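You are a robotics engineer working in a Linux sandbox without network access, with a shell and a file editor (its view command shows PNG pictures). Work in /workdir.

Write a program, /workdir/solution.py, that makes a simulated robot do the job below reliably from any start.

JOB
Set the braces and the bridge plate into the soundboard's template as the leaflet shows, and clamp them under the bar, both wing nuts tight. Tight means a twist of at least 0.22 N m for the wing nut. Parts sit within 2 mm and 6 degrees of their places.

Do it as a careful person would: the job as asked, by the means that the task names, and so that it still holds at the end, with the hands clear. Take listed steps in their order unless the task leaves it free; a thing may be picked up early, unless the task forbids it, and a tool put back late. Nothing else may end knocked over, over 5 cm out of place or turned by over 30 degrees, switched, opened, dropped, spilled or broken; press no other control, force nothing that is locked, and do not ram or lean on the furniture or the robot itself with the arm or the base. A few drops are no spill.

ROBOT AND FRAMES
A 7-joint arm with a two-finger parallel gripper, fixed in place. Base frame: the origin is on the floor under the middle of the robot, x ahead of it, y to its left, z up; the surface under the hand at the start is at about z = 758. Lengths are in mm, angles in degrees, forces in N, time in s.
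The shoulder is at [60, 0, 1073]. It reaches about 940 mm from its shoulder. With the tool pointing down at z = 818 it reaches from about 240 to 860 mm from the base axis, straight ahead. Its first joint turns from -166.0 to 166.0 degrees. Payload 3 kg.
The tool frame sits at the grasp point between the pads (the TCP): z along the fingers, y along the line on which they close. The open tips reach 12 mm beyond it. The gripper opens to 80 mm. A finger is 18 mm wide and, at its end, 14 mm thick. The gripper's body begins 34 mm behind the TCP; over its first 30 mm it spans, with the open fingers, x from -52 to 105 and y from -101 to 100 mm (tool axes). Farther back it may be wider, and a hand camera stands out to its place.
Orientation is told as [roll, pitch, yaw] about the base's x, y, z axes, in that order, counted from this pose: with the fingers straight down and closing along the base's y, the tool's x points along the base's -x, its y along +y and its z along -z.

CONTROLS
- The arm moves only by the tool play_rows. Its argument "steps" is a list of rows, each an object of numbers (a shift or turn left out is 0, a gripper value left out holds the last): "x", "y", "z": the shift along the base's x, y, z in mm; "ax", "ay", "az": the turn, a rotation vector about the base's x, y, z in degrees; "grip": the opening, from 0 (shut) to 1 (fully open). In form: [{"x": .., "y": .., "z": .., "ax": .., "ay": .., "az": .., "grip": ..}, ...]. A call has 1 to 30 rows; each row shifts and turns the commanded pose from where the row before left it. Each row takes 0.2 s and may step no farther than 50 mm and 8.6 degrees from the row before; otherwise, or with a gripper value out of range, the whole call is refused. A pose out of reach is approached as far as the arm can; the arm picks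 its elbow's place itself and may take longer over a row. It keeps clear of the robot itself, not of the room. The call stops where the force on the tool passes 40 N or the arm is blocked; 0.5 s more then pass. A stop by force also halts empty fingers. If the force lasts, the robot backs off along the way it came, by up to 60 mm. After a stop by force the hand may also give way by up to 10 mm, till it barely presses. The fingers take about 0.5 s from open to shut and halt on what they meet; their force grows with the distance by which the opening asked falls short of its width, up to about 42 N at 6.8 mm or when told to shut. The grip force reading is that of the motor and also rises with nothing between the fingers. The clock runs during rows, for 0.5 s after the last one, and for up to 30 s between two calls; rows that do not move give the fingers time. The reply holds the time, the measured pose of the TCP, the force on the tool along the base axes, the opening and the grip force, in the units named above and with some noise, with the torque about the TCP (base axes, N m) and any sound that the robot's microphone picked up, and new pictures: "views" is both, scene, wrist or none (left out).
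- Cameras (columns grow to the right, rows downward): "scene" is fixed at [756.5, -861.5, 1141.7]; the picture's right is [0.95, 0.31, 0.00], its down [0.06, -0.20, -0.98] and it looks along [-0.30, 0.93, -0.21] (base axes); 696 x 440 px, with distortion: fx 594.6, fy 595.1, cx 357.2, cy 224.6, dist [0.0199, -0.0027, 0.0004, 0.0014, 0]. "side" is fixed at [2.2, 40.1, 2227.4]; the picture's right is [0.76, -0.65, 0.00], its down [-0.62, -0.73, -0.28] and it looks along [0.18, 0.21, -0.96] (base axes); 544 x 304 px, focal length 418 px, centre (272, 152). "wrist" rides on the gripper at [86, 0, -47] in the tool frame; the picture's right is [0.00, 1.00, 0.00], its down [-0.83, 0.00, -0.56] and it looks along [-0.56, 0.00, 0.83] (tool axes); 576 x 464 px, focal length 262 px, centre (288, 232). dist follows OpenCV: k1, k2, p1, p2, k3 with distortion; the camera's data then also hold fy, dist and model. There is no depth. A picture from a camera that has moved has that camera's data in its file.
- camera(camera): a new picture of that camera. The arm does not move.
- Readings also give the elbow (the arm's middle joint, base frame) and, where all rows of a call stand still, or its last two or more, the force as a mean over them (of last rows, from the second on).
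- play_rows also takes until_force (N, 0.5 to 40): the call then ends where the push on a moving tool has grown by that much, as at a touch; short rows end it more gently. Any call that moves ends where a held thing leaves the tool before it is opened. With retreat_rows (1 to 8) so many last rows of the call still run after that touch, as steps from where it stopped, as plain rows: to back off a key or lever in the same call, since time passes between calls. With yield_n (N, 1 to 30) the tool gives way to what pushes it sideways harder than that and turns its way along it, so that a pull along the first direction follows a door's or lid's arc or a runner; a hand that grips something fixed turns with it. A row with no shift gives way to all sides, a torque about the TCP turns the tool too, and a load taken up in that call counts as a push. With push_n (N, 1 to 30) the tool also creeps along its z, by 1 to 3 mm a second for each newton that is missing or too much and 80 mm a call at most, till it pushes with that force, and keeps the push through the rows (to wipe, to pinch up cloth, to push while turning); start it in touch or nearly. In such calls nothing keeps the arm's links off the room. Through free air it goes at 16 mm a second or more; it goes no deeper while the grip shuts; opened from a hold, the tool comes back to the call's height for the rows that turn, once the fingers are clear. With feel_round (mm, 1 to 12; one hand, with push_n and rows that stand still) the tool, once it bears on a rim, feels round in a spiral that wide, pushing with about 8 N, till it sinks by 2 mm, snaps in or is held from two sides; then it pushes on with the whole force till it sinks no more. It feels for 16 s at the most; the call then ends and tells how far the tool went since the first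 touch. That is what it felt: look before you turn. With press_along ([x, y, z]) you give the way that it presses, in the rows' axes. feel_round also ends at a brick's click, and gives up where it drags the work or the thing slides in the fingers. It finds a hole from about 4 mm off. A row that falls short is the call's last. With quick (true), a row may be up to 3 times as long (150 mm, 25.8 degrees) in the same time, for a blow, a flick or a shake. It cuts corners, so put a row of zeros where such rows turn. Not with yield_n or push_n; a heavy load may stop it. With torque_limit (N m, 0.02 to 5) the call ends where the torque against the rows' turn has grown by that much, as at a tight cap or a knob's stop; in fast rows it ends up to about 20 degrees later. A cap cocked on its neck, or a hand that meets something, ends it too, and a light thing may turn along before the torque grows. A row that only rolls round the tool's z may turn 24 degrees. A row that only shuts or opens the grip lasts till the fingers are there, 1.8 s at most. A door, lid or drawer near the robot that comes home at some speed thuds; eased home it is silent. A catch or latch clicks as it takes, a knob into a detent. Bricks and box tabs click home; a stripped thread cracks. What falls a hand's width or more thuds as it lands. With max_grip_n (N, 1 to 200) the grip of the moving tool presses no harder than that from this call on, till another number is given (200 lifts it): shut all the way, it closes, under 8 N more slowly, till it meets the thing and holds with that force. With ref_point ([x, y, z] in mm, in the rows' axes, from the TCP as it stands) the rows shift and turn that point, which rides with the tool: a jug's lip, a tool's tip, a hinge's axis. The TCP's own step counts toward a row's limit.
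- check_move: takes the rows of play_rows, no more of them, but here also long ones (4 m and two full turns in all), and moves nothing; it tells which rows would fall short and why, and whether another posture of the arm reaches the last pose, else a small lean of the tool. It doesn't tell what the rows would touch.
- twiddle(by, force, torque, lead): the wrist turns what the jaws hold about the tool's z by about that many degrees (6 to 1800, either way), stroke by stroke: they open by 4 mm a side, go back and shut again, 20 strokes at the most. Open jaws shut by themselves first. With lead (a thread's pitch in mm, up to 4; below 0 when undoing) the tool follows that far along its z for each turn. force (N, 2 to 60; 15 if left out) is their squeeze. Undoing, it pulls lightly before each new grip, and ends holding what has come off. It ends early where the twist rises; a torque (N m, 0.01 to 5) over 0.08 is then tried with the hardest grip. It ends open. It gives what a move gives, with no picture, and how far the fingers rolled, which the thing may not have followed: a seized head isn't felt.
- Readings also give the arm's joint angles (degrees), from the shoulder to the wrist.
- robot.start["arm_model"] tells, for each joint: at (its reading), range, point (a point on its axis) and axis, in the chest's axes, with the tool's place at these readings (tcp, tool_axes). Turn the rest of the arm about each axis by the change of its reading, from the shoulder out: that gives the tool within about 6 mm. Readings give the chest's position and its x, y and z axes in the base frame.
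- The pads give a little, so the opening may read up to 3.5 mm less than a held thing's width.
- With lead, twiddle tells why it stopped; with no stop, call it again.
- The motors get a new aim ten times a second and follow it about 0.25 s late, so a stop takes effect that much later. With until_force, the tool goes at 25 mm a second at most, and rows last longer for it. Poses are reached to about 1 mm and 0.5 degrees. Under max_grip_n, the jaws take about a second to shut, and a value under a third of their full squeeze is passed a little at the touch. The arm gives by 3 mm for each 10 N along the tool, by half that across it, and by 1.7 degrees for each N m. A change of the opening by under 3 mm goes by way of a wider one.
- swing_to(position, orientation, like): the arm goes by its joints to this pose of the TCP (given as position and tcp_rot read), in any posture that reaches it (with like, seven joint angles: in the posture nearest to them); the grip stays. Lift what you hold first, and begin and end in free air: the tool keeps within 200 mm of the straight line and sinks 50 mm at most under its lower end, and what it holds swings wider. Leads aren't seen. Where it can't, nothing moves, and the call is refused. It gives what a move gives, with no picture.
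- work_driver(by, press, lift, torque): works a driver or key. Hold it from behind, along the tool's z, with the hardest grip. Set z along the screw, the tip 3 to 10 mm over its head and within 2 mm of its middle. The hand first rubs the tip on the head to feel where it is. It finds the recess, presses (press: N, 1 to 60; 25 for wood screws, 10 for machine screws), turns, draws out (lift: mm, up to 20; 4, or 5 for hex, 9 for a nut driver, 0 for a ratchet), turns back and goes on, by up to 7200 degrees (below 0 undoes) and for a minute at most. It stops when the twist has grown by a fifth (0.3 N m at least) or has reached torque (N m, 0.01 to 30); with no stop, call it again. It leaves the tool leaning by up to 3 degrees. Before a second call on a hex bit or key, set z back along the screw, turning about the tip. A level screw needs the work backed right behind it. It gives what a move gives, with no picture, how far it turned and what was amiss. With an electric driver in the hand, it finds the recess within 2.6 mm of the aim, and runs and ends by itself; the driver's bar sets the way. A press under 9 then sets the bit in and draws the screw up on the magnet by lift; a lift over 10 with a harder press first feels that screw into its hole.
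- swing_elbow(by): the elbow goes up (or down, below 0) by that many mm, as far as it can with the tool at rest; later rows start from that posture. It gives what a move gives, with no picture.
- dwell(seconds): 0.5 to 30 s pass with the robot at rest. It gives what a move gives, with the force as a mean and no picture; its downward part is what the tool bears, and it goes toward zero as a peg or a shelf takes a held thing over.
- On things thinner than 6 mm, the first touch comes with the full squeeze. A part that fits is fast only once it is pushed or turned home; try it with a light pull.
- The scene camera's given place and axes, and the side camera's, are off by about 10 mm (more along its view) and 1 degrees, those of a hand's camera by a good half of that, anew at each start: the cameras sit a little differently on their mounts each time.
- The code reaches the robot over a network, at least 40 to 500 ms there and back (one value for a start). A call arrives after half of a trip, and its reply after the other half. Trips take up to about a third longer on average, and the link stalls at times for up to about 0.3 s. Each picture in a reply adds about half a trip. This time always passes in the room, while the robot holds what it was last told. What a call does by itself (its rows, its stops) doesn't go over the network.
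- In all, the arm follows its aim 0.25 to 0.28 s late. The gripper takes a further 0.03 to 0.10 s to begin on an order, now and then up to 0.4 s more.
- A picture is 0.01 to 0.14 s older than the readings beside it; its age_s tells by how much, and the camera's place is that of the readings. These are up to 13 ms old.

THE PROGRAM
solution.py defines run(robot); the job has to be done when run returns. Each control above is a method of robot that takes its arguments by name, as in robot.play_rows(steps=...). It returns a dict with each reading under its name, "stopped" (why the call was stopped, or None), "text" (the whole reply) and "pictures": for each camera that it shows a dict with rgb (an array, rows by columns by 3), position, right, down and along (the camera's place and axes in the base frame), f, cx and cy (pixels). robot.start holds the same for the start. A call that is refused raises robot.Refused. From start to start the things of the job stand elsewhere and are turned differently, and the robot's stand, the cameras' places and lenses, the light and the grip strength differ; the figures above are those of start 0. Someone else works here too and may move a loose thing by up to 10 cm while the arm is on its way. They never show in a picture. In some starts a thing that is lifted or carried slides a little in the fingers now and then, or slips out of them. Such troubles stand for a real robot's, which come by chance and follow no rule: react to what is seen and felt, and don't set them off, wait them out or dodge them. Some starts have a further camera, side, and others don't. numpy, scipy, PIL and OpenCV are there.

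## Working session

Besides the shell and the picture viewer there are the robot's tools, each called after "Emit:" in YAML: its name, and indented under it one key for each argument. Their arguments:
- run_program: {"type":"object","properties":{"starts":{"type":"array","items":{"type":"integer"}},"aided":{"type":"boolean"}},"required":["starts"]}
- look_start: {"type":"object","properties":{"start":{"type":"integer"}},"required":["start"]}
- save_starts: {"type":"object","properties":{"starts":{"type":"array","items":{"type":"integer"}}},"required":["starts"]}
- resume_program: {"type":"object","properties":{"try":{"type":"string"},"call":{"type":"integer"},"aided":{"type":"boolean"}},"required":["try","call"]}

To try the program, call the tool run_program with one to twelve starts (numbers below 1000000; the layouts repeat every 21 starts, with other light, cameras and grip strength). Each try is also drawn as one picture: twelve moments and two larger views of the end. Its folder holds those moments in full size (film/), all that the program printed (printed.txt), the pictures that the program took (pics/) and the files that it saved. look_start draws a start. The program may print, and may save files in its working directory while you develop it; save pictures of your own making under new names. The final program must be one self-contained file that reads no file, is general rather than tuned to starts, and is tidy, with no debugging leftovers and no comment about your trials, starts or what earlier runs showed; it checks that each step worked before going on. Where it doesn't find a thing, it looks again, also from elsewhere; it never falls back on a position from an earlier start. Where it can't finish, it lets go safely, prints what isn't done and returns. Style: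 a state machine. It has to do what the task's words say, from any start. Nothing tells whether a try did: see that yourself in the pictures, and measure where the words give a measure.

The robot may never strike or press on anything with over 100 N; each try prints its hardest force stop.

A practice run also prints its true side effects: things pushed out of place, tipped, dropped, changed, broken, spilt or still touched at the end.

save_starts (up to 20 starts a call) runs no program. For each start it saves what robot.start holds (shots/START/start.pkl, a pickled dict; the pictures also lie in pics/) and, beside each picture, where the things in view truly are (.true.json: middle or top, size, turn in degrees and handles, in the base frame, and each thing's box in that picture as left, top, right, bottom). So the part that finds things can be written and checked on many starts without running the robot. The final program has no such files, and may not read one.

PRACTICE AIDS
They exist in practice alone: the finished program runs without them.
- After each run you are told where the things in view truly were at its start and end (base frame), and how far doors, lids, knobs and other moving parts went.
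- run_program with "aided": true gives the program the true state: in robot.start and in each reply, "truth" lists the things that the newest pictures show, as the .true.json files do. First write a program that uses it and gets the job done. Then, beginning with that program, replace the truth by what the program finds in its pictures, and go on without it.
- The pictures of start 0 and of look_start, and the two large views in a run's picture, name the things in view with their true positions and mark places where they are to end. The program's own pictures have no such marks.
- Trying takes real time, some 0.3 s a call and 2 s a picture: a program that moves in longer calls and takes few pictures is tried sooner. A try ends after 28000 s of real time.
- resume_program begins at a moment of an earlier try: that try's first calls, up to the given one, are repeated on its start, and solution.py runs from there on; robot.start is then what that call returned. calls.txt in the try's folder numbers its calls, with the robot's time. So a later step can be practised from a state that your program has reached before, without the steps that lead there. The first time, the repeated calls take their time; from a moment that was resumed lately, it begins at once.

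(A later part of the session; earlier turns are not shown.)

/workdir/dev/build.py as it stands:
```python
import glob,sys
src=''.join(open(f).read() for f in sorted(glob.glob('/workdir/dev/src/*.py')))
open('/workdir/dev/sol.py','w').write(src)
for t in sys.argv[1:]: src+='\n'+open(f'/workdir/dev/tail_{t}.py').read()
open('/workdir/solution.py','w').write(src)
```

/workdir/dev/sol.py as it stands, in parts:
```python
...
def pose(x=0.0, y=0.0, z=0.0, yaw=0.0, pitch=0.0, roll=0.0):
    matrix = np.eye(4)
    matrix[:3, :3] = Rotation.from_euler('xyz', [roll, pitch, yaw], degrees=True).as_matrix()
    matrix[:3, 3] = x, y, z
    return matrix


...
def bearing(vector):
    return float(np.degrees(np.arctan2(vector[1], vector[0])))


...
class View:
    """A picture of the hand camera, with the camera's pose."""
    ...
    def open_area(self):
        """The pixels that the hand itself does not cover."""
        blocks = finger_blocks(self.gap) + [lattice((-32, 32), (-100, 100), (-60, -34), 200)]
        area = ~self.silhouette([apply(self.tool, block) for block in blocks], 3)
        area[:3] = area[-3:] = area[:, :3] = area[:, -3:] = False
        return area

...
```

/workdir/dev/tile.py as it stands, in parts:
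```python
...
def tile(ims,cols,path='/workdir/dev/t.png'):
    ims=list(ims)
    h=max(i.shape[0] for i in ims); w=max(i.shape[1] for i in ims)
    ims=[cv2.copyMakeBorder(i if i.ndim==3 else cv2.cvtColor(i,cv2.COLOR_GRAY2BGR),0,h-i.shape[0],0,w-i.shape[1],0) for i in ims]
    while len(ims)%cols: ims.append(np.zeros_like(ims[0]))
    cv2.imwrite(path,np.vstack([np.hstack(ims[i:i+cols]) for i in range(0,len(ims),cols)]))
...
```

```bash
cd /workdir; cat dev/src/20_view.py; cat dev/src/50_arm.py; cat dev/tail_survey.py
```

```text
# ---------------------------------------------------------------------------- pictures

class View:
    """A picture of the hand camera, with the camera's pose."""

    def __init__(self, shot, gap, board, mount):
        self.rgb = np.ascontiguousarray(shot['rgb'])
        self.focal = np.array([shot['f'], shot.get('fy', shot['f'])], float)
        self.centre = np.array([shot['cx'], shot['cy']], float) - 0.5
        if np.any(shot.get('dist', 0)):
            lens = np.c_[np.r_[np.diag(self.focal), [[0, 0]]], np.r_[self.centre, 1]]
            self.rgb = cv2.undistort(self.rgb, lens, np.array(shot['dist'], float))
        reported = np.eye(4)
        axes = np.c_[shot['right'], shot['down'], shot['along']]
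        reported[:3, :3] = Rotation.from_matrix(axes).as_matrix()
        reported[:3, 3] = shot['position']
        self.tool_in_base = reported @ inv(NOMINAL_MOUNT)
        self.gap = gap
        self.locate(board, mount)

    def locate(self, board, mount):
        self.tool = inv(board) @ self.tool_in_base
        self.camera = self.tool @ mount
        self.eye = self.camera[:3, 3]
        self.__dict__.pop('open_area', None)

    def project(self, points):
        local = (np.asarray(points, float) - self.eye) @ self.camera[:3, :3]
        return local[..., :2] / np.maximum(local[..., 2:], 1e-3) * self.focal + self.centre

    def ground(self, pixel, z):
        """The point at height z that a pixel shows."""
        ray = self.camera[:3, :3] @ np.r_[(pixel - self.centre) / self.focal, 1]
        return self.eye + ray * (z - self.eye[2]) / min(ray[2], -1e-3)

    def silhouette(self, point_sets, grow=0):
        """The mask of the convex hulls of some sets of points."""
        mask = np.zeros(self.rgb.shape[:2], np.uint8)
        for points in point_sets:
            depth = (points - self.eye) @ self.camera[:3, 2]
            if depth.max() < 10:
                continue
            near, far = points[depth < 10], points[depth >= 10]
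            cuts = [a + (b - a) * (10 - da) / (db - da) for a, da in zip(near, depth[depth < 10])
                    for b, db in zip(far, depth[depth >= 10])]
            pixels = self.project(np.array([*far, *cuts]))
            hull = cv2.convexHull(np.round(pixels * 8).astype(np.int32))
            cv2.fillConvexPoly(mask, hull, 1, shift=3)
        return grown(mask, grow)

    @cached_property
    def open_area(self):
        """The pixels that the hand itself does not cover."""
        blocks = finger_blocks(self.gap) + [lattice((-32, 32), (-100, 100), (-60, -34), 200)]
        area = ~self.silhouette([apply(self.tool, block) for block in blocks], 3)
        area[:3] = area[-3:] = area[:, :3] = area[:, -3:] = False
        return area

    @cached_property
    def lab(self):
        return cv2.cvtColor(self.rgb.astype(np.float32) / 255, cv2.COLOR_RGB2Lab)

    @cached_property
    def log_rgb(self):
        return np.log(cv2.GaussianBlur(self.rgb.astype(np.float32), (0, 0), 0.6) + 12)

    def shows(self, points, area=None):
        return sample(self.open_area if area is None else area, self.project(points))


def grown(mask, radius):
    """A mask dilated by a radius in pixels, or eroded if the radius is negative."""
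    kernel = cv2.getStructuringElement(cv2.MORPH_ELLIPSE, (2 * abs(radius) + 1,) * 2)
    return (cv2.dilate if radius >= 0 else cv2.erode)(mask.astype(np.uint8), kernel).astype(bool)


def sample(image, pixels):
    """The image's values at the nearest pixels; zero outside of it."""
    columns, rows = np.moveaxis(np.round(np.clip(pixels, -1, 1e4)).astype(int), -1, 0)
    inside = (columns >= 0) & (columns < image.shape[1]) & (rows >= 0) & (rows < image.shape[0])
    values = image[rows * inside, columns * inside]
    values[~inside] = 0
    return values


def find_edges(view, pixels, normals, reach, brighter=False):
    """Looks for an edge along each normal. Returns its pixel and its strength (0: none)."""
    offsets = np.arange(-reach - 2, reach + 2.01, 0.25)
    along = normals[:, ::-1] * [1, -1]
    line = pixels[:, None] + normals[:, None] * offsets[:, None]
    spots = np.stack([line + side * along[:, None] for side in (-0.7, 0.7)])
    spots = np.moveaxis(spots[..., ::-1], -1, 0)
    slopes = []
    for channel, weight in enumerate((1,) if brighter else (1, 2, 2)):
        profile = map_coordinates(view.lab[..., channel], spots, order=1, mode='nearest').mean(0)
        slopes.append(4 * weight * gaussian_filter1d(profile, 2.5, axis=1, order=1))
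    slope = slopes[0] if brighter else norm(slopes, axis=0)
    middle = slope[:, 8:-8]
    peaks = (middle >= slope[:, 7:-9]) & (middle > slope[:, 9:-7]) & (middle > 0)
    merit = peaks * np.sqrt(np.abs(middle)) * np.exp(-0.5 * (offsets[8:-8] / reach) ** 2)
    best, rows = merit.argmax(1) + 8, np.arange(len(pixels))
    before, at, after = (slope[rows, best + k] for k in (-1, 0, 1))
    fine = np.clip(0.5 * (before - after) / np.minimum(before - 2 * at + after, -1e-6), -1, 1)
    found = pixels + normals * (offsets[best] + 0.25 * fine)[:, None]
    return found, np.where(merit.max(1) > 0, at, 0)


def image_normals(view, points, tangents, inward):
    """Unit normals of projected edges, on the side where the inward vectors point."""
    pixels = view.project(points)
    along = view.project(points + 0.1 * tangents) - pixels
    normals = along[:, ::-1] * [-1, 1] / np.maximum(norm(along, axis=1, keepdims=True), 1e-9)
    side = np.sum(normals * (view.project(points + 0.1 * inward) - pixels), axis=1)
    return pixels, normals * np.where(side < 0, -1, 1)[:, None]


# ---------------------------------------------------------------------------- the template

def coloured_spots(view, colour):
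    """Pixels of small spots that are redder or bluer than what lies round them."""
    red, green, blue = np.moveaxis(view.log_rgb, -1, 0)
    tint = red - green if colour == 'red' else blue - red
    kernel = cv2.getStructuringElement(cv2.MORPH_RECT, (31, 31))
    excess = cv2.morphologyEx(tint, cv2.MORPH_TOPHAT, kernel)
    strong = (excess > 0.3) & (tint > (0.5 if colour == 'red' else 0.05)) & view.open_area
    strong &= view.lab[..., 0] > 18
    count, _, stats, centres = cv2.connectedComponentsWithStats(strong.astype(np.uint8))
    return [centres[i] for i in range(1, count)
            if 8 <= stats[i, 4] <= 700 and max(stats[i, 2:4]) <= 2.5 * min(stats[i, 2:4])]


def slot_rims():
    """Points along the slots' outlines, with tangents and normals that point into the slots."""
    points, tangents = [], []
    for kind, seat in SLOTS:
        outline = (plate_outline(SLOT_PLAY) if kind is PLATE else
                   rectangle(kind.length + 2 * SLOT_PLAY, kind.width + 2 * SLOT_PLAY))
        outline = apply(seat, at_height(outline, 0))
        for a, b in zip(outline, np.roll(outline, -1, 0)):
            length = norm(b - a)
            margin = 2.5 if length < 20 else 6
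            for s in np.linspace(margin, length - margin, max(2, int(length / 6))):
                points.append(a + (b - a) * s / length)
                tangents.append((b - a) / length)
    points, tangents = np.array(points), np.array(tangents)
    keep = norm(points[:, :2] - CROSSING, axis=1) > 13
    return points[keep], tangents[keep], np.cross([0, 0, 1], tangents[keep])


def match_template(view, reach):
    """Finds the borders of the slots' pale floors. Returns points, normals, pixels and a share."""
    points, tangents, inward = slot_rims()
    wall_seen = np.sum((view.eye - points) * inward, axis=1) > 0
    points[:, 2] = np.where(wall_seen, SLOT_FLOOR, TEMPLATE_TOP)
    seen = view.shows(points)
    pixels, normals = image_normals(view, points[seen], tangents[seen], inward[seen])
    found, strength = find_edges(view, pixels, normals, reach, brighter=True)
    good = strength > 4
    return points[seen][good], normals[good], found[good], good.sum() / max(seen.sum(), 100)


def spot_board(view):
    """The board's pose from a pair of dots whose surroundings match the template, or None."""
    best, best_share = None, 0.45
    for red, blue in product(coloured_spots(view, 'red'), coloured_spots(view, 'blue')):
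        drop = 100 * norm(DOTS['red'] - DOTS['blue']) / max(
            norm(view.ground(red, view.eye[2] - 100) - view.ground(blue, view.eye[2] - 100)), 1e-3)
        if not 680 < view.eye[2] - drop < 850:
            continue
        a, b = (view.ground(pixel, view.eye[2] - drop) for pixel in (red, blue))
        board = pose(*a, bearing(a - b) - 90) @ pose(*-DOTS['red'])
        view.locate(board, NOMINAL_MOUNT)
        share = match_template(view, 2.5)[3]
        view.locate(np.eye(4), NOMINAL_MOUNT)
        if share > best_share:
            best, best_share = board, share
    return best


def calibrate(views, board):
    """Finds the board's pose and the camera's true mount from several views of the template."""
    def unpack(x):
        return board @ pose(*x[:4]), NOMINAL_MOUNT @ motion(x[4:])

    def misfit(x, matches):
        new_board, mount = unpack(x)
        errors = [x[4:] / [300, 300, 300, 30, 30, 30]]
        for view, points, normals, pixels in matches:
            view.locate(new_board, mount)
            errors.append(np.sum((view.project(points) - pixels) * normals, axis=1))
        return np.concatenate(errors)

    matches = []
    for view, (colour, dot) in product(views, DOTS.items()):
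        expected = view.project(dot)
        spot = min(coloured_spots(view, colour), key=lambda p: norm(p - expected), default=None)
        if spot is not None and norm(spot - expected) < 70:
            matches.append((view, np.array([dot, dot]), np.eye(2), np.array([spot, spot])))
    if len(matches) < 6:
        raise Trouble('the dots on the template are not seen')
    x = least_squares(misfit, np.zeros(10), args=(matches,), loss='soft_l1').x
    for reach in (3, 2, 1.5):
        for view in views:
            view.locate(*unpack(x))
        matches = [(view, *match_template(view, reach)[:3]) for view in views]
        x = least_squares(misfit, x, args=(matches,), loss='cauchy', f_scale=0.3).x
    errors = np.abs(misfit(x, matches))
    if np.sum(errors < 0.6) < 100 * len(views):
        raise Trouble('the template does not match the pictures')
    return unpack(x)


# ---------------------------------------------------------------------------- the arm

class Arm:
    """Moves the tool to poses in the board frame and takes pictures."""

    def __init__(self, robot):
        self.robot = robot
        self.reading = robot.start
        self.board, self.mount = np.eye(4), NOMINAL_MOUNT
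        self.bias = np.zeros(6)
        self.first_view = self.view_of(robot.start)
        self.aim = self.tool
        model = robot.start['arm_model']
        self.shoulder_in_base = np.add(robot.start['chest position'], model['point'][0])

    def read_pose(self):
        return hand_pose(*self.reading['position'], *self.reading['tcp_rot'][::-1])

    @property
    def tool(self):
        """The measured pose of the tool, in agreement with the camera's poses."""
        return inv(self.board) @ stepped(self.read_pose(), self.bias)

    @property
    def shoulder(self):
        return apply(inv(self.board), self.shoulder_in_base)

    @property
    def gap(self):
        return self.reading['finger_gap']

    @property
    def force(self):
        """The force on the tool in the board's axes."""
        return self.board[:3, :3].T @ self.reading.get('mean force', self.reading['contact_force'])

    def adopt(self, board, mount):
        self.aim = inv(board) @ self.board @ self.aim
        self.board, self.mount = board, mount

    def view_of(self, reply):
        view = View(reply['pictures']['wrist'], self.gap, self.board, self.mount)
        self.bias = step_between(self.read_pose(), view.tool_in_base)
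        return view

    def look(self):
        """Lets the arm come to rest and takes a picture."""
        self.play([self.aim], views='wrist')
        return self.view_of(self.reading)

    def rows(self, path, gaps=None):
        rows = []
        for i, (start, end) in enumerate(zip([self.aim, *path], path)):
            step = step_between(self.board @ start, self.board @ end)
            rows.append(dict(zip(('x', 'y', 'z', 'ax', 'ay', 'az'), map(float, step))))
            if gaps is not None and i < len(gaps) and gaps[i] is not None:
                rows[-1]['grip'] = float(np.clip(gaps[i] / FULL_GAP, 0, 1))
        return rows

    def play(self, path, gaps=None, **options):
        """Goes through poses, one in each row. Returns why it stopped early, or None."""
        rows = self.rows(path, gaps)
        for first in range(0, len(rows), 30):
            self.reading = self.robot.play_rows(steps=rows[first:first + 30], **options)
            if self.reading['stopped']:
                self.aim = self.tool
                return self.reading['stopped']
        self.aim = self.tool if 'push_n' in options else path[-1]
        return None

    def line(self, goal, pace=45.0, start=None):
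        """A straight path with at most that many mm in a row."""
        start = self.aim if start is None else start
        step = step_between(start, goal)
        count = int(max(norm(step[:3]) / pace, norm(step[3:]) / 8)) + 1
        return [stepped(start, step * k / count) for k in range(1, count + 1)]

    def follow(self, path, gaps=None, **options):
        stopped = self.play(path, gaps, **options)
        if stopped:
            raise Trouble(f'the arm was stopped ({stopped})')


def wrist_turn(tool, shoulder):
    """How far the wrist is turned from the middle of its range."""
    return wrap(heading_and_lean(tool)[0] - bearing(tool[:3, 3] - shoulder) - 45)


def stretch(tool, shoulder):
    """The least distance from the shoulder to the wrist at which the arm holds this pose."""
    offset = tool[:3, 3] - 207 * tool[:3, 2] - shoulder
    along = offset @ tool[:3, 2]
    return float(np.hypot(along, np.sqrt(max(offset @ offset - along ** 2, 0)) - 88))


def arc(start, goal, shoulder, pace=45.0):
    """A path that swings round the shoulder and keeps the wrist within its range."""
    def polar(tool):
        offset = tool[:3, 3] - shoulder
        return np.r_[norm(offset[:2]), bearing(offset), offset[2], wrist_turn(tool, shoulder),
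                     heading_and_lean(tool)[1]]

    def cartesian(values):
        radius, azimuth, z, turn = values[:4]
        place = shoulder + apply(pose(z=z, yaw=azimuth), (radius, 0, 0))
        return stepped(hand_pose(*place, azimuth + turn + 45), np.r_[0, 0, 0, values[4:]])

    first, change = polar(start), polar(goal) - polar(start)
    change[1] = wrap(change[1])
    sweep = np.radians(change[1]) * max(first[0], first[0] + change[0])
    turn = np.hypot(change[1] + change[3], norm(change[4:]))
    count = int(max(norm([change[0], sweep, change[2]]) / pace, turn / 7.5)) + 1
    return [cartesian(first + change * k / count) for k in range(1, count + 1)]


import pickle,time
REACH=705
def within_reach(tool, shoulder):
    while stretch(tool, shoulder) > REACH:
        back = (shoulder - tool[:3, 3]) * [1, 1, 0]
        tool = pose(*back / norm(back) * 10) @ tool
    return tool
def run(robot):
    arm=Arm(robot); shots=[]
    def look():
        v=arm.look(); shots.append((arm.reading['pictures']['wrist'],arm.gap,arm.reading['joint angles'])); return v
    board=spot_board(arm.first_view); print('first',board is not None)
    az0=bearing(arm.tool[:3,3]-arm.shoulder)
    for d in (0,35,-35,70,-70):
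        if board is not None: break
        p=arm.shoulder+apply(pose(yaw=az0+d),(420,0,0)); arm.follow(arc(arm.aim,hand_pose(*p,az0+d,10),arm.shoulder))
        board=spot_board(arm.look()); print(d,board is not None)
    arm.adopt(board,NOMINAL_MOUNT); views=[]
    for p in [(0,-40,250,90,15),(-30,-20,170,170,10),(40,0,140,90,28),(40,-70,130,90,-10),(100,-20,170,10,10)]:
        arm.follow(arc(arm.aim,within_reach(hand_pose(*p),arm.shoulder),arm.shoulder)); views.append(look())
    t=time.time(); arm.adopt(*calibrate(views,board)); print(time.time()-t,step_between(NOMINAL_MOUNT,arm.mount).round(2),arm.board[:3,3].round(2),round(bearing(arm.board[:3,0]),2))
    for p in [(250,-170,250,90,12),(460,-170,250,80,12),(450,60,250,70,12),(260,70,250,80,12),(-240,-150,250,90,12),(-400,-150,250,105,12),(-330,40,250,110,12)]:
        arm.follow(arc(arm.aim,within_reach(hand_pose(*p),arm.shoulder),arm.shoulder)); look()
    pickle.dump(dict(shots=shots,board=arm.board,mount=arm.mount,shoulder=arm.shoulder),open('survey.pkl','wb'))
    if 0: print(robot.check_move(steps=[{'x':0.,'z':-250.},{'y':400.}]))
```

Emit:
run_program:
  starts: [11,12,13,14,15,16,17,18,19,20]

```text
start 11: the program ran to its end; ended at 42 s after 24 calls; force stops 0; side effects: none; picture: runs/009_start11/film.png
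truly, at the start (base frame, mm): red-marked cross brace middle [654.0, 464.0, 748.0], turned -178.0 degrees; blue-marked cross brace middle [686.0, 404.0, 748.0], turned -12.0 degrees; wide shoulder brace middle [511.0, 329.0, 748.0], turned 19.0 degrees; long tone bar middle [511.0, 553.0, 748.0], turned -11.0 degrees; short tone bar middle [538.0, -235.0, 748.0], turned -40.0 degrees; finger brace middle [548.0, -346.0, 746.0], turned -98.0 degrees; finger brace middle [423.0, -304.0, 746.0], turned 69.0 degrees; finger brace middle [802.0, -131.0, 746.0], turned 68.0 degrees; finger brace middle [490.0, -313.0, 746.0], turned 166.0 degrees; flat neck graft middle [467.0, -364.0, 744.0], turned -8.0 degrees; bridge plate middle [690.0, -265.0, 756.0], turned 0.0 degrees; clamp bar middle [427.0, 57.0, 749.0], turned -91.0 degrees; wing nut middle [829.0, -280.0, 750.0], turned -143.0 degrees; wing nut middle [459.0, -231.0, 750.0], turned 104.0 degrees
truly, at the end (base frame, mm): red-marked cross brace middle [654.0, 464.0, 748.0], turned -178.0 degrees; blue-marked cross brace middle [686.0, 404.0, 748.0], turned -12.0 degrees; wide shoulder brace middle [511.0, 329.0, 748.0], turned 19.0 degrees; long tone bar middle [511.0, 553.0, 748.0], turned -11.0 degrees; short tone bar middle [538.0, -235.0, 748.0], turned -40.0 degrees; finger brace middle [548.0, -346.0, 746.0], turned -98.0 degrees; finger brace middle [423.0, -304.0, 746.0], turned 69.0 degrees; finger brace middle [802.0, -131.0, 746.0], turned 68.0 degrees; finger brace middle [490.0, -313.0, 746.0], turned 166.0 degrees; flat neck graft middle [467.0, -364.0, 744.0], turned -8.0 degrees; bridge plate middle [690.0, -265.0, 756.0], turned 0.0 degrees; clamp bar middle [427.0, 57.0, 749.0], turned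 -91.0 degrees; wing nut middle [829.0, -280.0, 750.0], turned -143.0 degrees; wing nut middle [459.0, -231.0, 750.0], turned 104.0 degrees; leaflet middle [932.0, 116.0, 873.0], turned -90.0 degrees
first True
0.40328431129455566 [ 2.13  1.99 -5.87 -0.03  0.07 -0.29] [624.85  70.7  739.81] -89.99

start 12: the program ran to its end; ended at 42 s after 24 calls; force stops 0; side effects: none; picture: runs/009_start12/film.png
truly, at the start (base frame, mm): red-marked cross brace middle [132.0, 551.0, 748.0], turned 41.0 degrees; blue-marked cross brace middle [177.0, 662.0, 748.0], turned 45.0 degrees; wide shoulder brace middle [10.0, 609.0, 748.0], turned -94.0 degrees; long tone bar middle [127.0, 777.0, 748.0], turned 101.0 degrees; short tone bar middle [529.0, 153.0, 748.0], turned 42.0 degrees; finger brace middle [454.0, 82.0, 746.0], turned 52.0 degrees; finger brace middle [735.0, 225.0, 746.0], turned 94.0 degrees; finger brace middle [538.0, 20.0, 746.0], turned -157.0 degrees; finger brace middle [781.0, 114.0, 746.0], turned 130.0 degrees; flat neck graft middle [545.0, 106.0, 744.0], turned 28.0 degrees; bridge plate middle [639.0, 214.0, 756.0], turned 50.0 degrees; clamp bar middle [279.0, 263.0, 749.0], turned -46.0 degrees; wing nut middle [575.0, -24.0, 750.0], turned -93.0 degrees; wing nut middle [696.0, 305.0, 750.0], turned 45.0 degrees; bridge plate rest middle [639.0, 214.0, 747.0], turned -40.0 degrees
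truly, at the end (base frame, mm): red-marked cross brace middle [132.0, 551.0, 748.0], turned 41.0 degrees; blue-marked cross brace middle [177.0, 662.0, 748.0], turned 45.0 degrees; wide shoulder brace middle [10.0, 609.0, 748.0], turned -94.0 degrees; long tone bar middle [127.0, 777.0, 748.0], turned 101.0 degrees; short tone bar middle [529.0, 153.0, 748.0], turned 42.0 degrees; finger brace middle [454.0, 82.0, 746.0], turned 52.0 degrees; finger brace middle [735.0, 225.0, 746.0], turned 94.0 degrees; finger brace middle [538.0, 20.0, 746.0], turned -157.0 degrees; finger brace middle [781.0, 114.0, 746.0], turned 130.0 degrees; flat neck graft middle [545.0, 106.0, 744.0], turned 28.0 degrees; bridge plate middle [639.0, 214.0, 756.0], turned 50.0 degrees; clamp bar middle [279.0, 263.0, 749.0], turned -46.0 degrees; wing nut middle [575.0, -24.0, 750.0], turned -93.0 degrees; wing nut middle [696.0, 305.0, 750.0], turned 45.0 degrees
first True
1.0221376419067383 [-6.17  2.08  0.73 -0.32  0.28  0.17] [392.94 421.1  739.81] -45.19

start 13: the program ran to its end; ended at 43 s after 28 calls; force stops 0; side effects: none; picture: runs/009_start13/film.png
truly, at the start (base frame, mm): red-marked cross brace middle [236.0, 618.0, 748.0], turned 43.0 degrees; blue-marked cross brace middle [195.0, 649.0, 748.0], turned 45.0 degrees; wide shoulder brace middle [138.0, 672.0, 748.0], turned 47.0 degrees; long tone bar middle [85.0, 780.0, 748.0], turned -169.0 degrees; short tone bar middle [562.0, 44.0, 748.0], turned 126.0 degrees; finger brace middle [621.0, 271.0, 746.0], turned -75.0 degrees; finger brace middle [787.0, 417.0, 746.0], turned -116.0 degrees; finger brace middle [793.0, 162.0, 746.0], turned 109.0 degrees; finger brace middle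 [633.0, 170.0, 746.0], turned -51.0 degrees; flat neck graft middle [631.0, 81.0, 744.0], turned 170.0 degrees; bridge plate middle [691.0, 290.0, 756.0], turned 51.0 degrees; clamp bar middle [287.0, 345.0, 749.0], turned -45.0 degrees; wing nut middle [739.0, 96.0, 750.0], turned -55.0 degrees; wing nut middle [479.0, 142.0, 750.0], turned 65.0 degrees; tone knob middle [732.0, -60.0, 749.0], turned -45.0 degrees; tailpiece cap nut middle [785.0, -14.0, 746.0], turned -45.0 degrees
truly, at the end (base frame, mm): red-marked cross brace middle [236.0, 618.0, 748.0], turned 43.0 degrees; blue-marked cross brace middle [195.0, 649.0, 748.0], turned 45.0 degrees; wide shoulder brace middle [138.0, 672.0, 748.0], turned 47.0 degrees; long tone bar middle [85.0, 780.0, 748.0], turned -169.0 degrees; short tone bar middle [562.0, 44.0, 748.0], turned 126.0 degrees; finger brace middle [621.0, 271.0, 746.0], turned -75.0 degrees; finger brace middle [787.0, 417.0, 746.0], turned -116.0 degrees; finger brace middle [793.0, 162.0, 746.0], turned 109.0 degrees; finger brace middle [633.0, 170.0, 746.0], turned -51.0 degrees; flat neck graft middle [631.0, 81.0, 744.0], turned 170.0 degrees; bridge plate middle [691.0, 290.0, 756.0], turned 51.0 degrees; clamp bar middle [287.0, 345.0, 749.0], turned -45.0 degrees; wing nut middle [739.0, 96.0, 750.0], turned -55.0 degrees; wing nut middle [479.0, 142.0, 750.0], turned 65.0 degrees; leaflet middle [620.0, 674.0, 873.0], turned -48.0 degrees
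first False
0 False
35 True
0.9820854663848877 [ 6.78 -3.24 -8.6   0.28  0.79  0.03] [428.01 455.7  740.33] -45.07

start 14: the program ran to its end; ended at 47 s after 24 calls; force stops 0; side effects: none; picture: runs/009_start14/film.png
truly, at the start (base frame, mm): red-marked cross brace middle [219.0, 713.0, 748.0], turned 48.0 degrees; blue-marked cross brace middle [195.0, 733.0, 748.0], turned 46.0 degrees; wide shoulder brace middle [46.0, 768.0, 748.0], turned 14.0 degrees; long tone bar middle [270.0, 714.0, 748.0], turned 42.0 degrees; short tone bar middle [472.0, 200.0, 748.0], turned -53.0 degrees; finger brace middle [557.0, 283.0, 746.0], turned -150.0 degrees; finger brace middle [678.0, 108.0, 746.0], turned 130.0 degrees; finger brace middle [804.0, 255.0, 746.0], turned 112.0 degrees; finger brace middle [597.0, 284.0, 746.0], turned 43.0 degrees; flat neck graft middle [766.0, 386.0, 744.0], turned 112.0 degrees; bridge plate middle [693.0, 298.0, 756.0], turned 17.0 degrees; clamp bar middle [250.0, 429.0, 749.0], turned -47.0 degrees; wing nut middle [645.0, 387.0, 750.0], turned 14.0 degrees; wing nut middle [763.0, 170.0, 750.0], turned 91.0 degrees
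truly, at the end (base frame, mm): red-marked cross brace middle [219.0, 713.0, 748.0], turned 48.0 degrees; blue-marked cross brace middle [195.0, 733.0, 748.0], turned 46.0 degrees; wide shoulder brace middle [46.0, 768.0, 748.0], turned 14.0 degrees; long tone bar middle [270.0, 714.0, 748.0], turned 42.0 degrees; short tone bar middle [472.0, 200.0, 748.0], turned -53.0 degrees; finger brace middle [557.0, 283.0, 746.0], turned -150.0 degrees; finger brace middle [678.0, 108.0, 746.0], turned 130.0 degrees; finger brace middle [804.0, 255.0, 746.0], turned 112.0 degrees; finger brace middle [597.0, 284.0, 746.0], turned 43.0 degrees; flat neck graft middle [766.0, 386.0, 744.0], turned 112.0 degrees; bridge plate middle [693.0, 298.0, 756.0], turned 17.0 degrees; clamp bar middle [250.0, 429.0, 749.0], turned -47.0 degrees; wing nut middle [645.0, 387.0, 750.0], turned 14.0 degrees; wing nut middle [763.0, 170.0, 750.0], turned 91.0 degrees
first True
0.42461585998535156 [ 2.44 -0.96 -9.71  0.05  0.35 -0.67] [428.62 527.18 739.55] -44.99

start 15: the program ran to its end; ended at 41 s after 24 calls; force stops 0; side effects: none; picture: runs/009_start15/film.png
truly, at the start (base frame, mm): red-marked cross brace middle [176.0, 727.0, 748.0], turned -117.0 degrees; blue-marked cross brace middle [-88.0, 776.0, 748.0], turned -129.0 degrees; wide shoulder brace middle [-23.0, 624.0, 748.0], turned 147.0 degrees; long tone bar middle [81.0, 833.0, 748.0], turned -156.0 degrees; short tone bar middle [504.0, 221.0, 748.0], turned 152.0 degrees; finger brace middle [525.0, 87.0, 746.0], turned 103.0 degrees; finger brace middle [603.0, 405.0, 746.0], turned 140.0 degrees; finger brace middle [352.0, 169.0, 746.0], turned 61.0 degrees; finger brace middle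 [551.0, 134.0, 746.0], turned -65.0 degrees; flat neck graft middle [440.0, 128.0, 744.0], turned -47.0 degrees; bridge plate middle [601.0, 291.0, 756.0], turned 61.0 degrees; clamp bar middle [219.0, 221.0, 749.0], turned 134.0 degrees; wing nut middle [646.0, 184.0, 750.0], turned -142.0 degrees; wing nut middle [638.0, 66.0, 750.0], turned 103.0 degrees; leaflet middle [498.0, 654.0, 873.0], turned -43.0 degrees; bridge plate rest middle [601.0, 291.0, 747.0], turned -29.0 degrees
truly, at the end (base frame, mm): red-marked cross brace middle [176.0, 727.0, 748.0], turned -117.0 degrees; blue-marked cross brace middle [-88.0, 776.0, 748.0], turned -129.0 degrees; wide shoulder brace middle [-23.0, 624.0, 748.0], turned 147.0 degrees; long tone bar middle [81.0, 833.0, 748.0], turned -156.0 degrees; short tone bar middle [504.0, 221.0, 748.0], turned 152.0 degrees; finger brace middle [525.0, 87.0, 746.0], turned 103.0 degrees; finger brace middle [603.0, 405.0, 746.0], turned 140.0 degrees; finger brace middle [352.0, 169.0, 746.0], turned 61.0 degrees; finger brace middle [551.0, 134.0, 746.0], turned -65.0 degrees; flat neck graft middle [440.0, 128.0, 744.0], turned -47.0 degrees; bridge plate middle [601.0, 291.0, 756.0], turned 61.0 degrees; clamp bar middle [219.0, 221.0, 749.0], turned 134.0 degrees; wing nut middle [646.0, 184.0, 750.0], turned -142.0 degrees; wing nut middle [638.0, 66.0, 750.0], turned 103.0 degrees; leaflet middle [498.0, 654.0, 873.0], turned -43.0 degrees
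first True
0.9622547626495361 [ 1.14 -0.24 -7.43 -0.55  0.41 -0.1 ] [286.41 455.65 739.74] -44.96

start 16: the program ran to its end; ended at 53 s after 26 calls; force stops 0; side effects: none; picture: runs/009_start16/film.png
truly, at the start (base frame, mm): red-marked cross brace middle [302.0, 627.0, 748.0], turned 59.0 degrees; blue-marked cross brace middle [182.0, 598.0, 748.0], turned 40.0 degrees; wide shoulder brace middle [266.0, 744.0, 748.0], turned -136.0 degrees; long tone bar middle [133.0, 767.0, 748.0], turned -167.0 degrees; short tone bar middle [690.0, 128.0, 748.0], turned -57.0 degrees; finger brace middle [712.0, -27.0, 746.0], turned -124.0 degrees; finger brace middle [679.0, 269.0, 746.0], turned 87.0 degrees; finger brace middle [601.0, 212.0, 746.0], turned -99.0 degrees; finger brace middle [657.0, 62.0, 746.0], turned -33.0 degrees; flat neck graft middle [549.0, 65.0, 744.0], turned 111.0 degrees; bridge plate middle [730.0, 180.0, 756.0], turned 46.0 degrees; clamp bar middle [286.0, 239.0, 749.0], turned -45.0 degrees; wing nut middle [818.0, 80.0, 750.0], turned -106.0 degrees; wing nut middle [817.0, 185.0, 750.0], turned 170.0 degrees; tone knob middle [732.0, -131.0, 749.0], turned -45.0 degrees; tailpiece cap nut middle [785.0, -85.0, 746.0], turned -45.0 degrees
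truly, at the end (base frame, mm): red-marked cross brace middle [302.0, 627.0, 748.0], turned 59.0 degrees; blue-marked cross brace middle [182.0, 598.0, 748.0], turned 40.0 degrees; wide shoulder brace middle [266.0, 744.0, 748.0], turned -136.0 degrees; long tone bar middle [133.0, 767.0, 748.0], turned -167.0 degrees; short tone bar middle [690.0, 128.0, 748.0], turned -57.0 degrees; finger brace middle [712.0, -27.0, 746.0], turned -124.0 degrees; finger brace middle [679.0, 269.0, 746.0], turned 87.0 degrees; finger brace middle [601.0, 212.0, 746.0], turned -99.0 degrees; finger brace middle [657.0, 62.0, 746.0], turned -33.0 degrees; flat neck graft middle [549.0, 65.0, 744.0], turned 111.0 degrees; bridge plate middle [730.0, 180.0, 756.0], turned 46.0 degrees; clamp bar middle [286.0, 239.0, 749.0], turned -45.0 degrees; wing nut middle [818.0, 80.0, 750.0], turned -106.0 degrees; wing nut middle [817.0, 185.0, 750.0], turned 170.0 degrees
first False
0 True
1.0763306617736816 [-10.63   0.06   8.07  -0.3   -0.3   -0.05] [428.29 385.59 739.79] -45.01

start 17: the program ran to its end; ended at 39 s after 24 calls; force stops 0; side effects: none; picture: runs/009_start17/film.png
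truly, at the start (base frame, mm): red-marked cross brace middle [152.0, 618.0, 748.0], turned 45.0 degrees; blue-marked cross brace middle [131.0, 688.0, 748.0], turned -133.0 degrees; wide shoulder brace middle [76.0, 693.0, 748.0], turned 46.0 degrees; long tone bar middle [70.0, 797.0, 748.0], turned -124.0 degrees; short tone bar middle [476.0, 212.0, 748.0], turned 42.0 degrees; finger brace middle [561.0, 152.0, 746.0], turned 130.0 degrees; finger brace middle [699.0, 366.0, 746.0], turned 33.0 degrees; finger brace middle [636.0, 373.0, 746.0], turned 152.0 degrees; finger brace middle [659.0, 180.0, 746.0], turned -92.0 degrees; flat neck graft middle [732.0, 128.0, 744.0], turned 47.0 degrees; bridge plate middle [677.0, 270.0, 756.0], turned 54.0 degrees; clamp bar middle [260.0, 363.0, 749.0], turned -42.0 degrees; wing nut middle [579.0, 214.0, 750.0], turned 2.0 degrees; wing nut middle [490.0, 150.0, 750.0], turned 131.0 degrees; bridge plate rest middle [677.0, 270.0, 747.0], turned -36.0 degrees
truly, at the end (base frame, mm): red-marked cross brace middle [152.0, 618.0, 748.0], turned 45.0 degrees; blue-marked cross brace middle [131.0, 688.0, 748.0], turned -133.0 degrees; wide shoulder brace middle [76.0, 693.0, 748.0], turned 46.0 degrees; long tone bar middle [70.0, 797.0, 748.0], turned -124.0 degrees; short tone bar middle [476.0, 212.0, 748.0], turned 42.0 degrees; finger brace middle [561.0, 152.0, 746.0], turned 130.0 degrees; finger brace middle [699.0, 366.0, 746.0], turned 33.0 degrees; finger brace middle [636.0, 373.0, 746.0], turned 152.0 degrees; finger brace middle [659.0, 180.0, 746.0], turned -92.0 degrees; flat neck graft middle [732.0, 128.0, 744.0], turned 47.0 degrees; bridge plate middle [677.0, 270.0, 756.0], turned 54.0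 degrees; clamp bar middle [260.0, 363.0, 749.0], turned -42.0 degrees; wing nut middle [579.0, 214.0, 750.0], turned 2.0 degrees; wing nut middle [490.0, 150.0, 750.0], turned 131.0 degrees; leaflet middle [559.0, 765.0, 873.0], turned -53.0 degrees
first True
0.5243227481842041 [-1.12  4.79 13.53 -0.11 -0.22  0.72] [391.53 491.45 739.62] -45.03

start 18: the program ran to its end; ended at 47 s after 24 calls; force stops 0; side effects: none; picture: runs/009_start18/film.png
truly, at the start (base frame, mm): red-marked cross brace middle [574.0, 378.0, 748.0], turned 4.0 degrees; blue-marked cross brace middle [561.0, 432.0, 748.0], turned 5.0 degrees; wide shoulder brace middle [553.0, 522.0, 748.0], turned -148.0 degrees; long tone bar middle [543.0, 622.0, 748.0], turned -179.0 degrees; short tone bar middle [494.0, -197.0, 748.0], turned 8.0 degrees; finger brace middle [383.0, -162.0, 746.0], turned -90.0 degrees; finger brace middle [405.0, -237.0, 746.0], turned 160.0 degrees; finger brace middle [388.0, -57.0, 746.0], turned 83.0 degrees; finger brace middle [591.0, -233.0, 746.0], turned 85.0 degrees; flat neck graft middle [561.0, -333.0, 744.0], turned 166.0 degrees; bridge plate middle [675.0, -213.0, 756.0], turned 9.0 degrees; clamp bar middle [391.0, 263.0, 749.0], turned 90.0 degrees; wing nut middle [797.0, -113.0, 750.0], turned 60.0 degrees; wing nut middle [376.0, 12.0, 750.0], turned -2.0 degrees; bridge plate rest middle [675.0, -213.0, 747.0], turned -81.0 degrees; tone knob middle [425.0, -460.0, 749.0], turned -90.0 degrees
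truly, at the end (base frame, mm): red-marked cross brace middle [574.0, 378.0, 748.0], turned 4.0 degrees; blue-marked cross brace middle [561.0, 432.0, 748.0], turned 5.0 degrees; wide shoulder brace middle [553.0, 522.0, 748.0], turned -148.0 degrees; long tone bar middle [543.0, 622.0, 748.0], turned -179.0 degrees; short tone bar middle [494.0, -197.0, 748.0], turned 8.0 degrees; finger brace middle [383.0, -162.0, 746.0], turned -90.0 degrees; finger brace middle [405.0, -237.0, 746.0], turned 160.0 degrees; finger brace middle [388.0, -57.0, 746.0], turned 83.0 degrees; finger brace middle [591.0, -233.0, 746.0], turned 85.0 degrees; flat neck graft middle [561.0, -333.0, 744.0], turned 166.0 degrees; bridge plate middle [675.0, -213.0, 756.0], turned 9.0 degrees; clamp bar middle [391.0, 263.0, 749.0], turned 90.0 degrees; wing nut middle [797.0, -113.0, 750.0], turned 60.0 degrees; wing nut middle [376.0, 12.0, 750.0], turned -2.0 degrees
first True
0.9724085330963135 [ 4.16  0.83 -1.01 -0.5  -0.67  0.23] [575.65 120.56 739.74] -90.03

start 19: the program ran to its end; ended at 42 s after 24 calls; force stops 0; side effects: none; picture: runs/009_start19/film.png
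truly, at the start (base frame, mm): red-marked cross brace middle [239.0, 629.0, 748.0], turned -135.0 degrees; blue-marked cross brace middle [274.0, 707.0, 748.0], turned 42.0 degrees; wide shoulder brace middle [147.0, 789.0, 748.0], turned 12.0 degrees; long tone bar middle [68.0, 657.0, 748.0], turned -47.0 degrees; short tone bar middle [600.0, 181.0, 748.0], turned 34.0 degrees; finger brace middle [596.0, 105.0, 746.0], turned -18.0 degrees; finger brace middle [645.0, 83.0, 746.0], turned -97.0 degrees; finger brace middle [855.0, 284.0, 746.0], turned -57.0 degrees; finger brace middle [653.0, -57.0, 746.0], turned 2.0 degrees; flat neck graft middle [711.0, 8.0, 744.0], turned -68.0 degrees; bridge plate middle [713.0, 229.0, 756.0], turned 51.0 degrees; clamp bar middle [260.0, 345.0, 749.0], turned -51.0 degrees; wing nut middle [818.0, 150.0, 750.0], turned -109.0 degrees; wing nut middle [497.0, 138.0, 750.0], turned 179.0 degrees; bridge plate rest middle [713.0, 229.0, 747.0], turned -39.0 degrees
truly, at the end (base frame, mm): red-marked cross brace middle [239.0, 629.0, 748.0], turned -135.0 degrees; blue-marked cross brace middle [274.0, 707.0, 748.0], turned 42.0 degrees; wide shoulder brace middle [147.0, 789.0, 748.0], turned 12.0 degrees; long tone bar middle [68.0, 657.0, 748.0], turned -47.0 degrees; short tone bar middle [600.0, 181.0, 748.0], turned 34.0 degrees; finger brace middle [596.0, 105.0, 746.0], turned -18.0 degrees; finger brace middle [645.0, 83.0, 746.0], turned -97.0 degrees; finger brace middle [855.0, 284.0, 746.0], turned -57.0 degrees; finger brace middle [653.0, -57.0, 746.0], turned 2.0 degrees; flat neck graft middle [711.0, 8.0, 744.0], turned -68.0 degrees; bridge plate middle [713.0, 229.0, 756.0], turned 51.0 degrees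; clamp bar middle [260.0, 345.0, 749.0], turned -51.0 degrees; wing nut middle [818.0, 150.0, 750.0], turned -109.0 degrees; wing nut middle [497.0, 138.0, 750.0], turned 179.0 degrees
first True
0.4890432357788086 [-3.71 -5.04 -4.07 -0.35 -0.82  0.03] [462.35 420.12 739.66] -44.94

start 20: the program ran to its end; ended at 42 s after 26 calls; force stops 0; side effects: none; picture: runs/009_start20/film.png
truly, at the start (base frame, mm): red-marked cross brace middle [-8.0, 817.0, 748.0], turned 52.0 degrees; blue-marked cross brace middle [188.0, 750.0, 748.0], turned 46.0 degrees; wide shoulder brace middle [43.0, 737.0, 748.0], turned -118.0 degrees; long tone bar middle [166.0, 690.0, 748.0], turned -133.0 degrees; short tone bar middle [692.0, 428.0, 748.0], turned 152.0 degrees; finger brace middle [569.0, 281.0, 746.0], turned -165.0 degrees; finger brace middle [752.0, 324.0, 746.0], turned -152.0 degrees; finger brace middle [616.0, 279.0, 746.0], turned -144.0 degrees; finger brace middle [746.0, 245.0, 746.0], turned -5.0 degrees; flat neck graft middle [637.0, 195.0, 744.0], turned -31.0 degrees; bridge plate middle [641.0, 349.0, 756.0], turned 51.0 degrees; clamp bar middle [274.0, 398.0, 749.0], turned 141.0 degrees; wing nut middle [501.0, 319.0, 750.0], turned 23.0 degrees; wing nut middle [514.0, 205.0, 750.0], turned -129.0 degrees
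truly, at the end (base frame, mm): red-marked cross brace middle [-8.0, 817.0, 748.0], turned 52.0 degrees; blue-marked cross brace middle [188.0, 750.0, 748.0], turned 46.0 degrees; wide shoulder brace middle [43.0, 737.0, 748.0], turned -118.0 degrees; long tone bar middle [166.0, 690.0, 748.0], turned -133.0 degrees; short tone bar middle [692.0, 428.0, 748.0], turned 152.0 degrees; finger brace middle [569.0, 281.0, 746.0], turned -165.0 degrees; finger brace middle [752.0, 324.0, 746.0], turned -152.0 degrees; finger brace middle [616.0, 279.0, 746.0], turned -144.0 degrees; finger brace middle [746.0, 245.0, 746.0], turned -5.0 degrees; flat neck graft middle [637.0, 195.0, 744.0], turned -31.0 degrees; bridge plate middle [641.0, 349.0, 756.0], turned 51.0 degrees; clamp bar middle [274.0, 398.0, 749.0], turned 141.0 degrees; wing nut middle [501.0, 319.0, 750.0], turned 23.0 degrees; wing nut middle [514.0, 205.0, 750.0], turned -129.0 degrees
first False
0 True
0.49729347229003906 [ 2.97 -6.3  -3.   -0.33  0.09 -0.58] [391.62 561.42 739.42] -44.99
```

```bash
cd /workdir
cat dev/tile.py; cat dev/lay.py | head -40; ls runs/009_start11 shots/11 shots/11/pics; head -c 1200 shots/11/pics/*side.true.json
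```

```text
import cv2,glob,numpy as np,sys
def tile(ims,cols,path='/workdir/dev/t.png'):
    ims=list(ims)
    h=max(i.shape[0] for i in ims); w=max(i.shape[1] for i in ims)
    ims=[cv2.copyMakeBorder(i if i.ndim==3 else cv2.cvtColor(i,cv2.COLOR_GRAY2BGR),0,h-i.shape[0],0,w-i.shape[1],0) for i in ims]
    while len(ims)%cols: ims.append(np.zeros_like(ims[0]))
    cv2.imwrite(path,np.vstack([np.hstack(ims[i:i+cols]) for i in range(0,len(ims),cols)]))
if __name__=='__main__':
    run=sys.argv[1]; idx=eval(sys.argv[2]); cols=int(sys.argv[3]) if len(sys.argv)>3 else 3
    f=sorted(glob.glob(glob.glob(f'/workdir/runs/{run}*')[0]+'/pics/*wrist.png'))
    print(len(f))
    ims=[]
    for i in idx:
        im=cv2.imread(f[i]); cv2.putText(im,str(i),(5,25),0,0.8,(0,255,255),2); ims.append(im)
    tile(ims,cols)
import json,pickle,numpy as np
for s in range(21):
    d=pickle.load(open(f'shots/{s}/start.pkl','rb'))
    w=d['pictures']['wrist']
    print(s,np.round(w['position']-np.array(d['position']),1),np.round(w['along'],3),np.round(w['right'],3))
for s in range(21):
    t=json.load(open(f'shots/{s}/pics/000_scene.true.json'))['things']
    print(s,len(t))
    print('   ','; '.join(f"{x['name'][:8]} {x['centre'][0]:.0f},{x['centre'][1]:.0f},{x['centre'][2]:.0f} y{x['yaw']:.0f}" + (f" t{x['tilt']}" if x['tilt'] else '') for x in t))
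runs/009_start11:
calls.txt
film
film.png
pics
printed.txt
solution.py
survey.pkl

shots/11:
pics
start.pkl

shots/11/pics:
000_scene.json
000_scene.png
000_scene.true.json
000_side.json
000_side.png
000_side.true.json
000_wrist.json
000_wrist.png
000_wrist.true.json
{"time_s": 0.0, "things": [{"name": "red-marked cross brace", "centre": [654.0, 464.0, 748.0], "size": [230.0, 8.0, 16.0], "yaw": -178.0, "tilt": 0, "foot_top_z": [740.0, 756.0], "box": [223, 61, 257, 95]}, {"name": "blue-marked cross brace", "centre": [686.0, 404.0, 748.0], "size": [230.0, 8.0, 16.0], "yaw": -12.0, "tilt": 0, "foot_top_z": [740.0, 756.0], "box": [233, 67, 274, 95]}, {"name": "wide shoulder brace", "centre": [511.0, 329.0, 748.0], "size": [160.0, 12.0, 16.0], "yaw": 19.0, "tilt": 0, "foot_top_z": [740.0, 756.0], "box": [232, 100, 249, 132]}, {"name": "long tone bar", "centre": [511.0, 553.0, 748.0], "size": [150.0, 8.0, 16.0], "yaw": -11.0, "tilt": 0, "foot_top_z": [740.0, 756.0], "box": [191, 77, 219, 96]}, {"name": "short tone bar", "centre": [538.0, -235.0, 748.0], "size": [118.0, 8.0, 16.0], "yaw": -40.0, "tilt": 0, "foot_top_z": [740.0, 756.0], "box": [329, 190, 358, 196]}, {"name": "finger brace", "centre": [548.0, -346.0, 746.0], "size": [40.0, 7.0, 13.0], "yaw": -98.0, "tilt": 0, "foot_top_z": [740.0, 753.0]}, {"name": "finger brace", "centre": [423.0, -304.0, 746.0], "size": [40.0, 7.0, 13.0], "yaw": 69.0, "tilt": 0, "foot_top_z": [740.0, 753.0]}, {"name":
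```

```bash
cd /workdir; cat > dev/load.py <<'E'
import sys,glob,pickle,json,numpy as np,cv2
sys.path.insert(0,'/workdir/dev')
from tile import tile
import sol
from sol import *
def load(s):
    d=pickle.load(open(glob.glob(f'/workdir/runs/00[89]_start{s}/survey.pkl')[0],'rb'))
    views=[View(sh,g,d['board'],d['mount']) for sh,g,j in d['shots']]
    return d,views
def truth(s,board):
    out={}
    for f in glob.glob(f'/workdir/shots/{s}/pics/*.true.json'):
        for t in json.load(open(f))['things']:
            out[(t['name'],tuple(t['centre']))]=t
    res=[]
    for t in out.values():
        p=inv(board)@pose(*t['centre'],t['yaw'])
        res.append((t['name'],p[:3,3],bearing(p[:3,0]),t['size']))
    return res
def bgr(v): return v.rgb[...,::-1].copy()
E
python3 dev/build.py survey; python3 - <<'E'
import sys; sys.path.insert(0,'/workdir/dev')
from load import *
d,vs=load(15)
ims=[]
for v in vs[-12:]:
    im=bgr(v); c,_=cv2.findContours(v.open_area.astype(np.uint8),0,1); cv2.drawContours(im,c,-1,(255,0,255),1); ims.append(im)
tile(ims,3)
E
```

```text
(no output)
```

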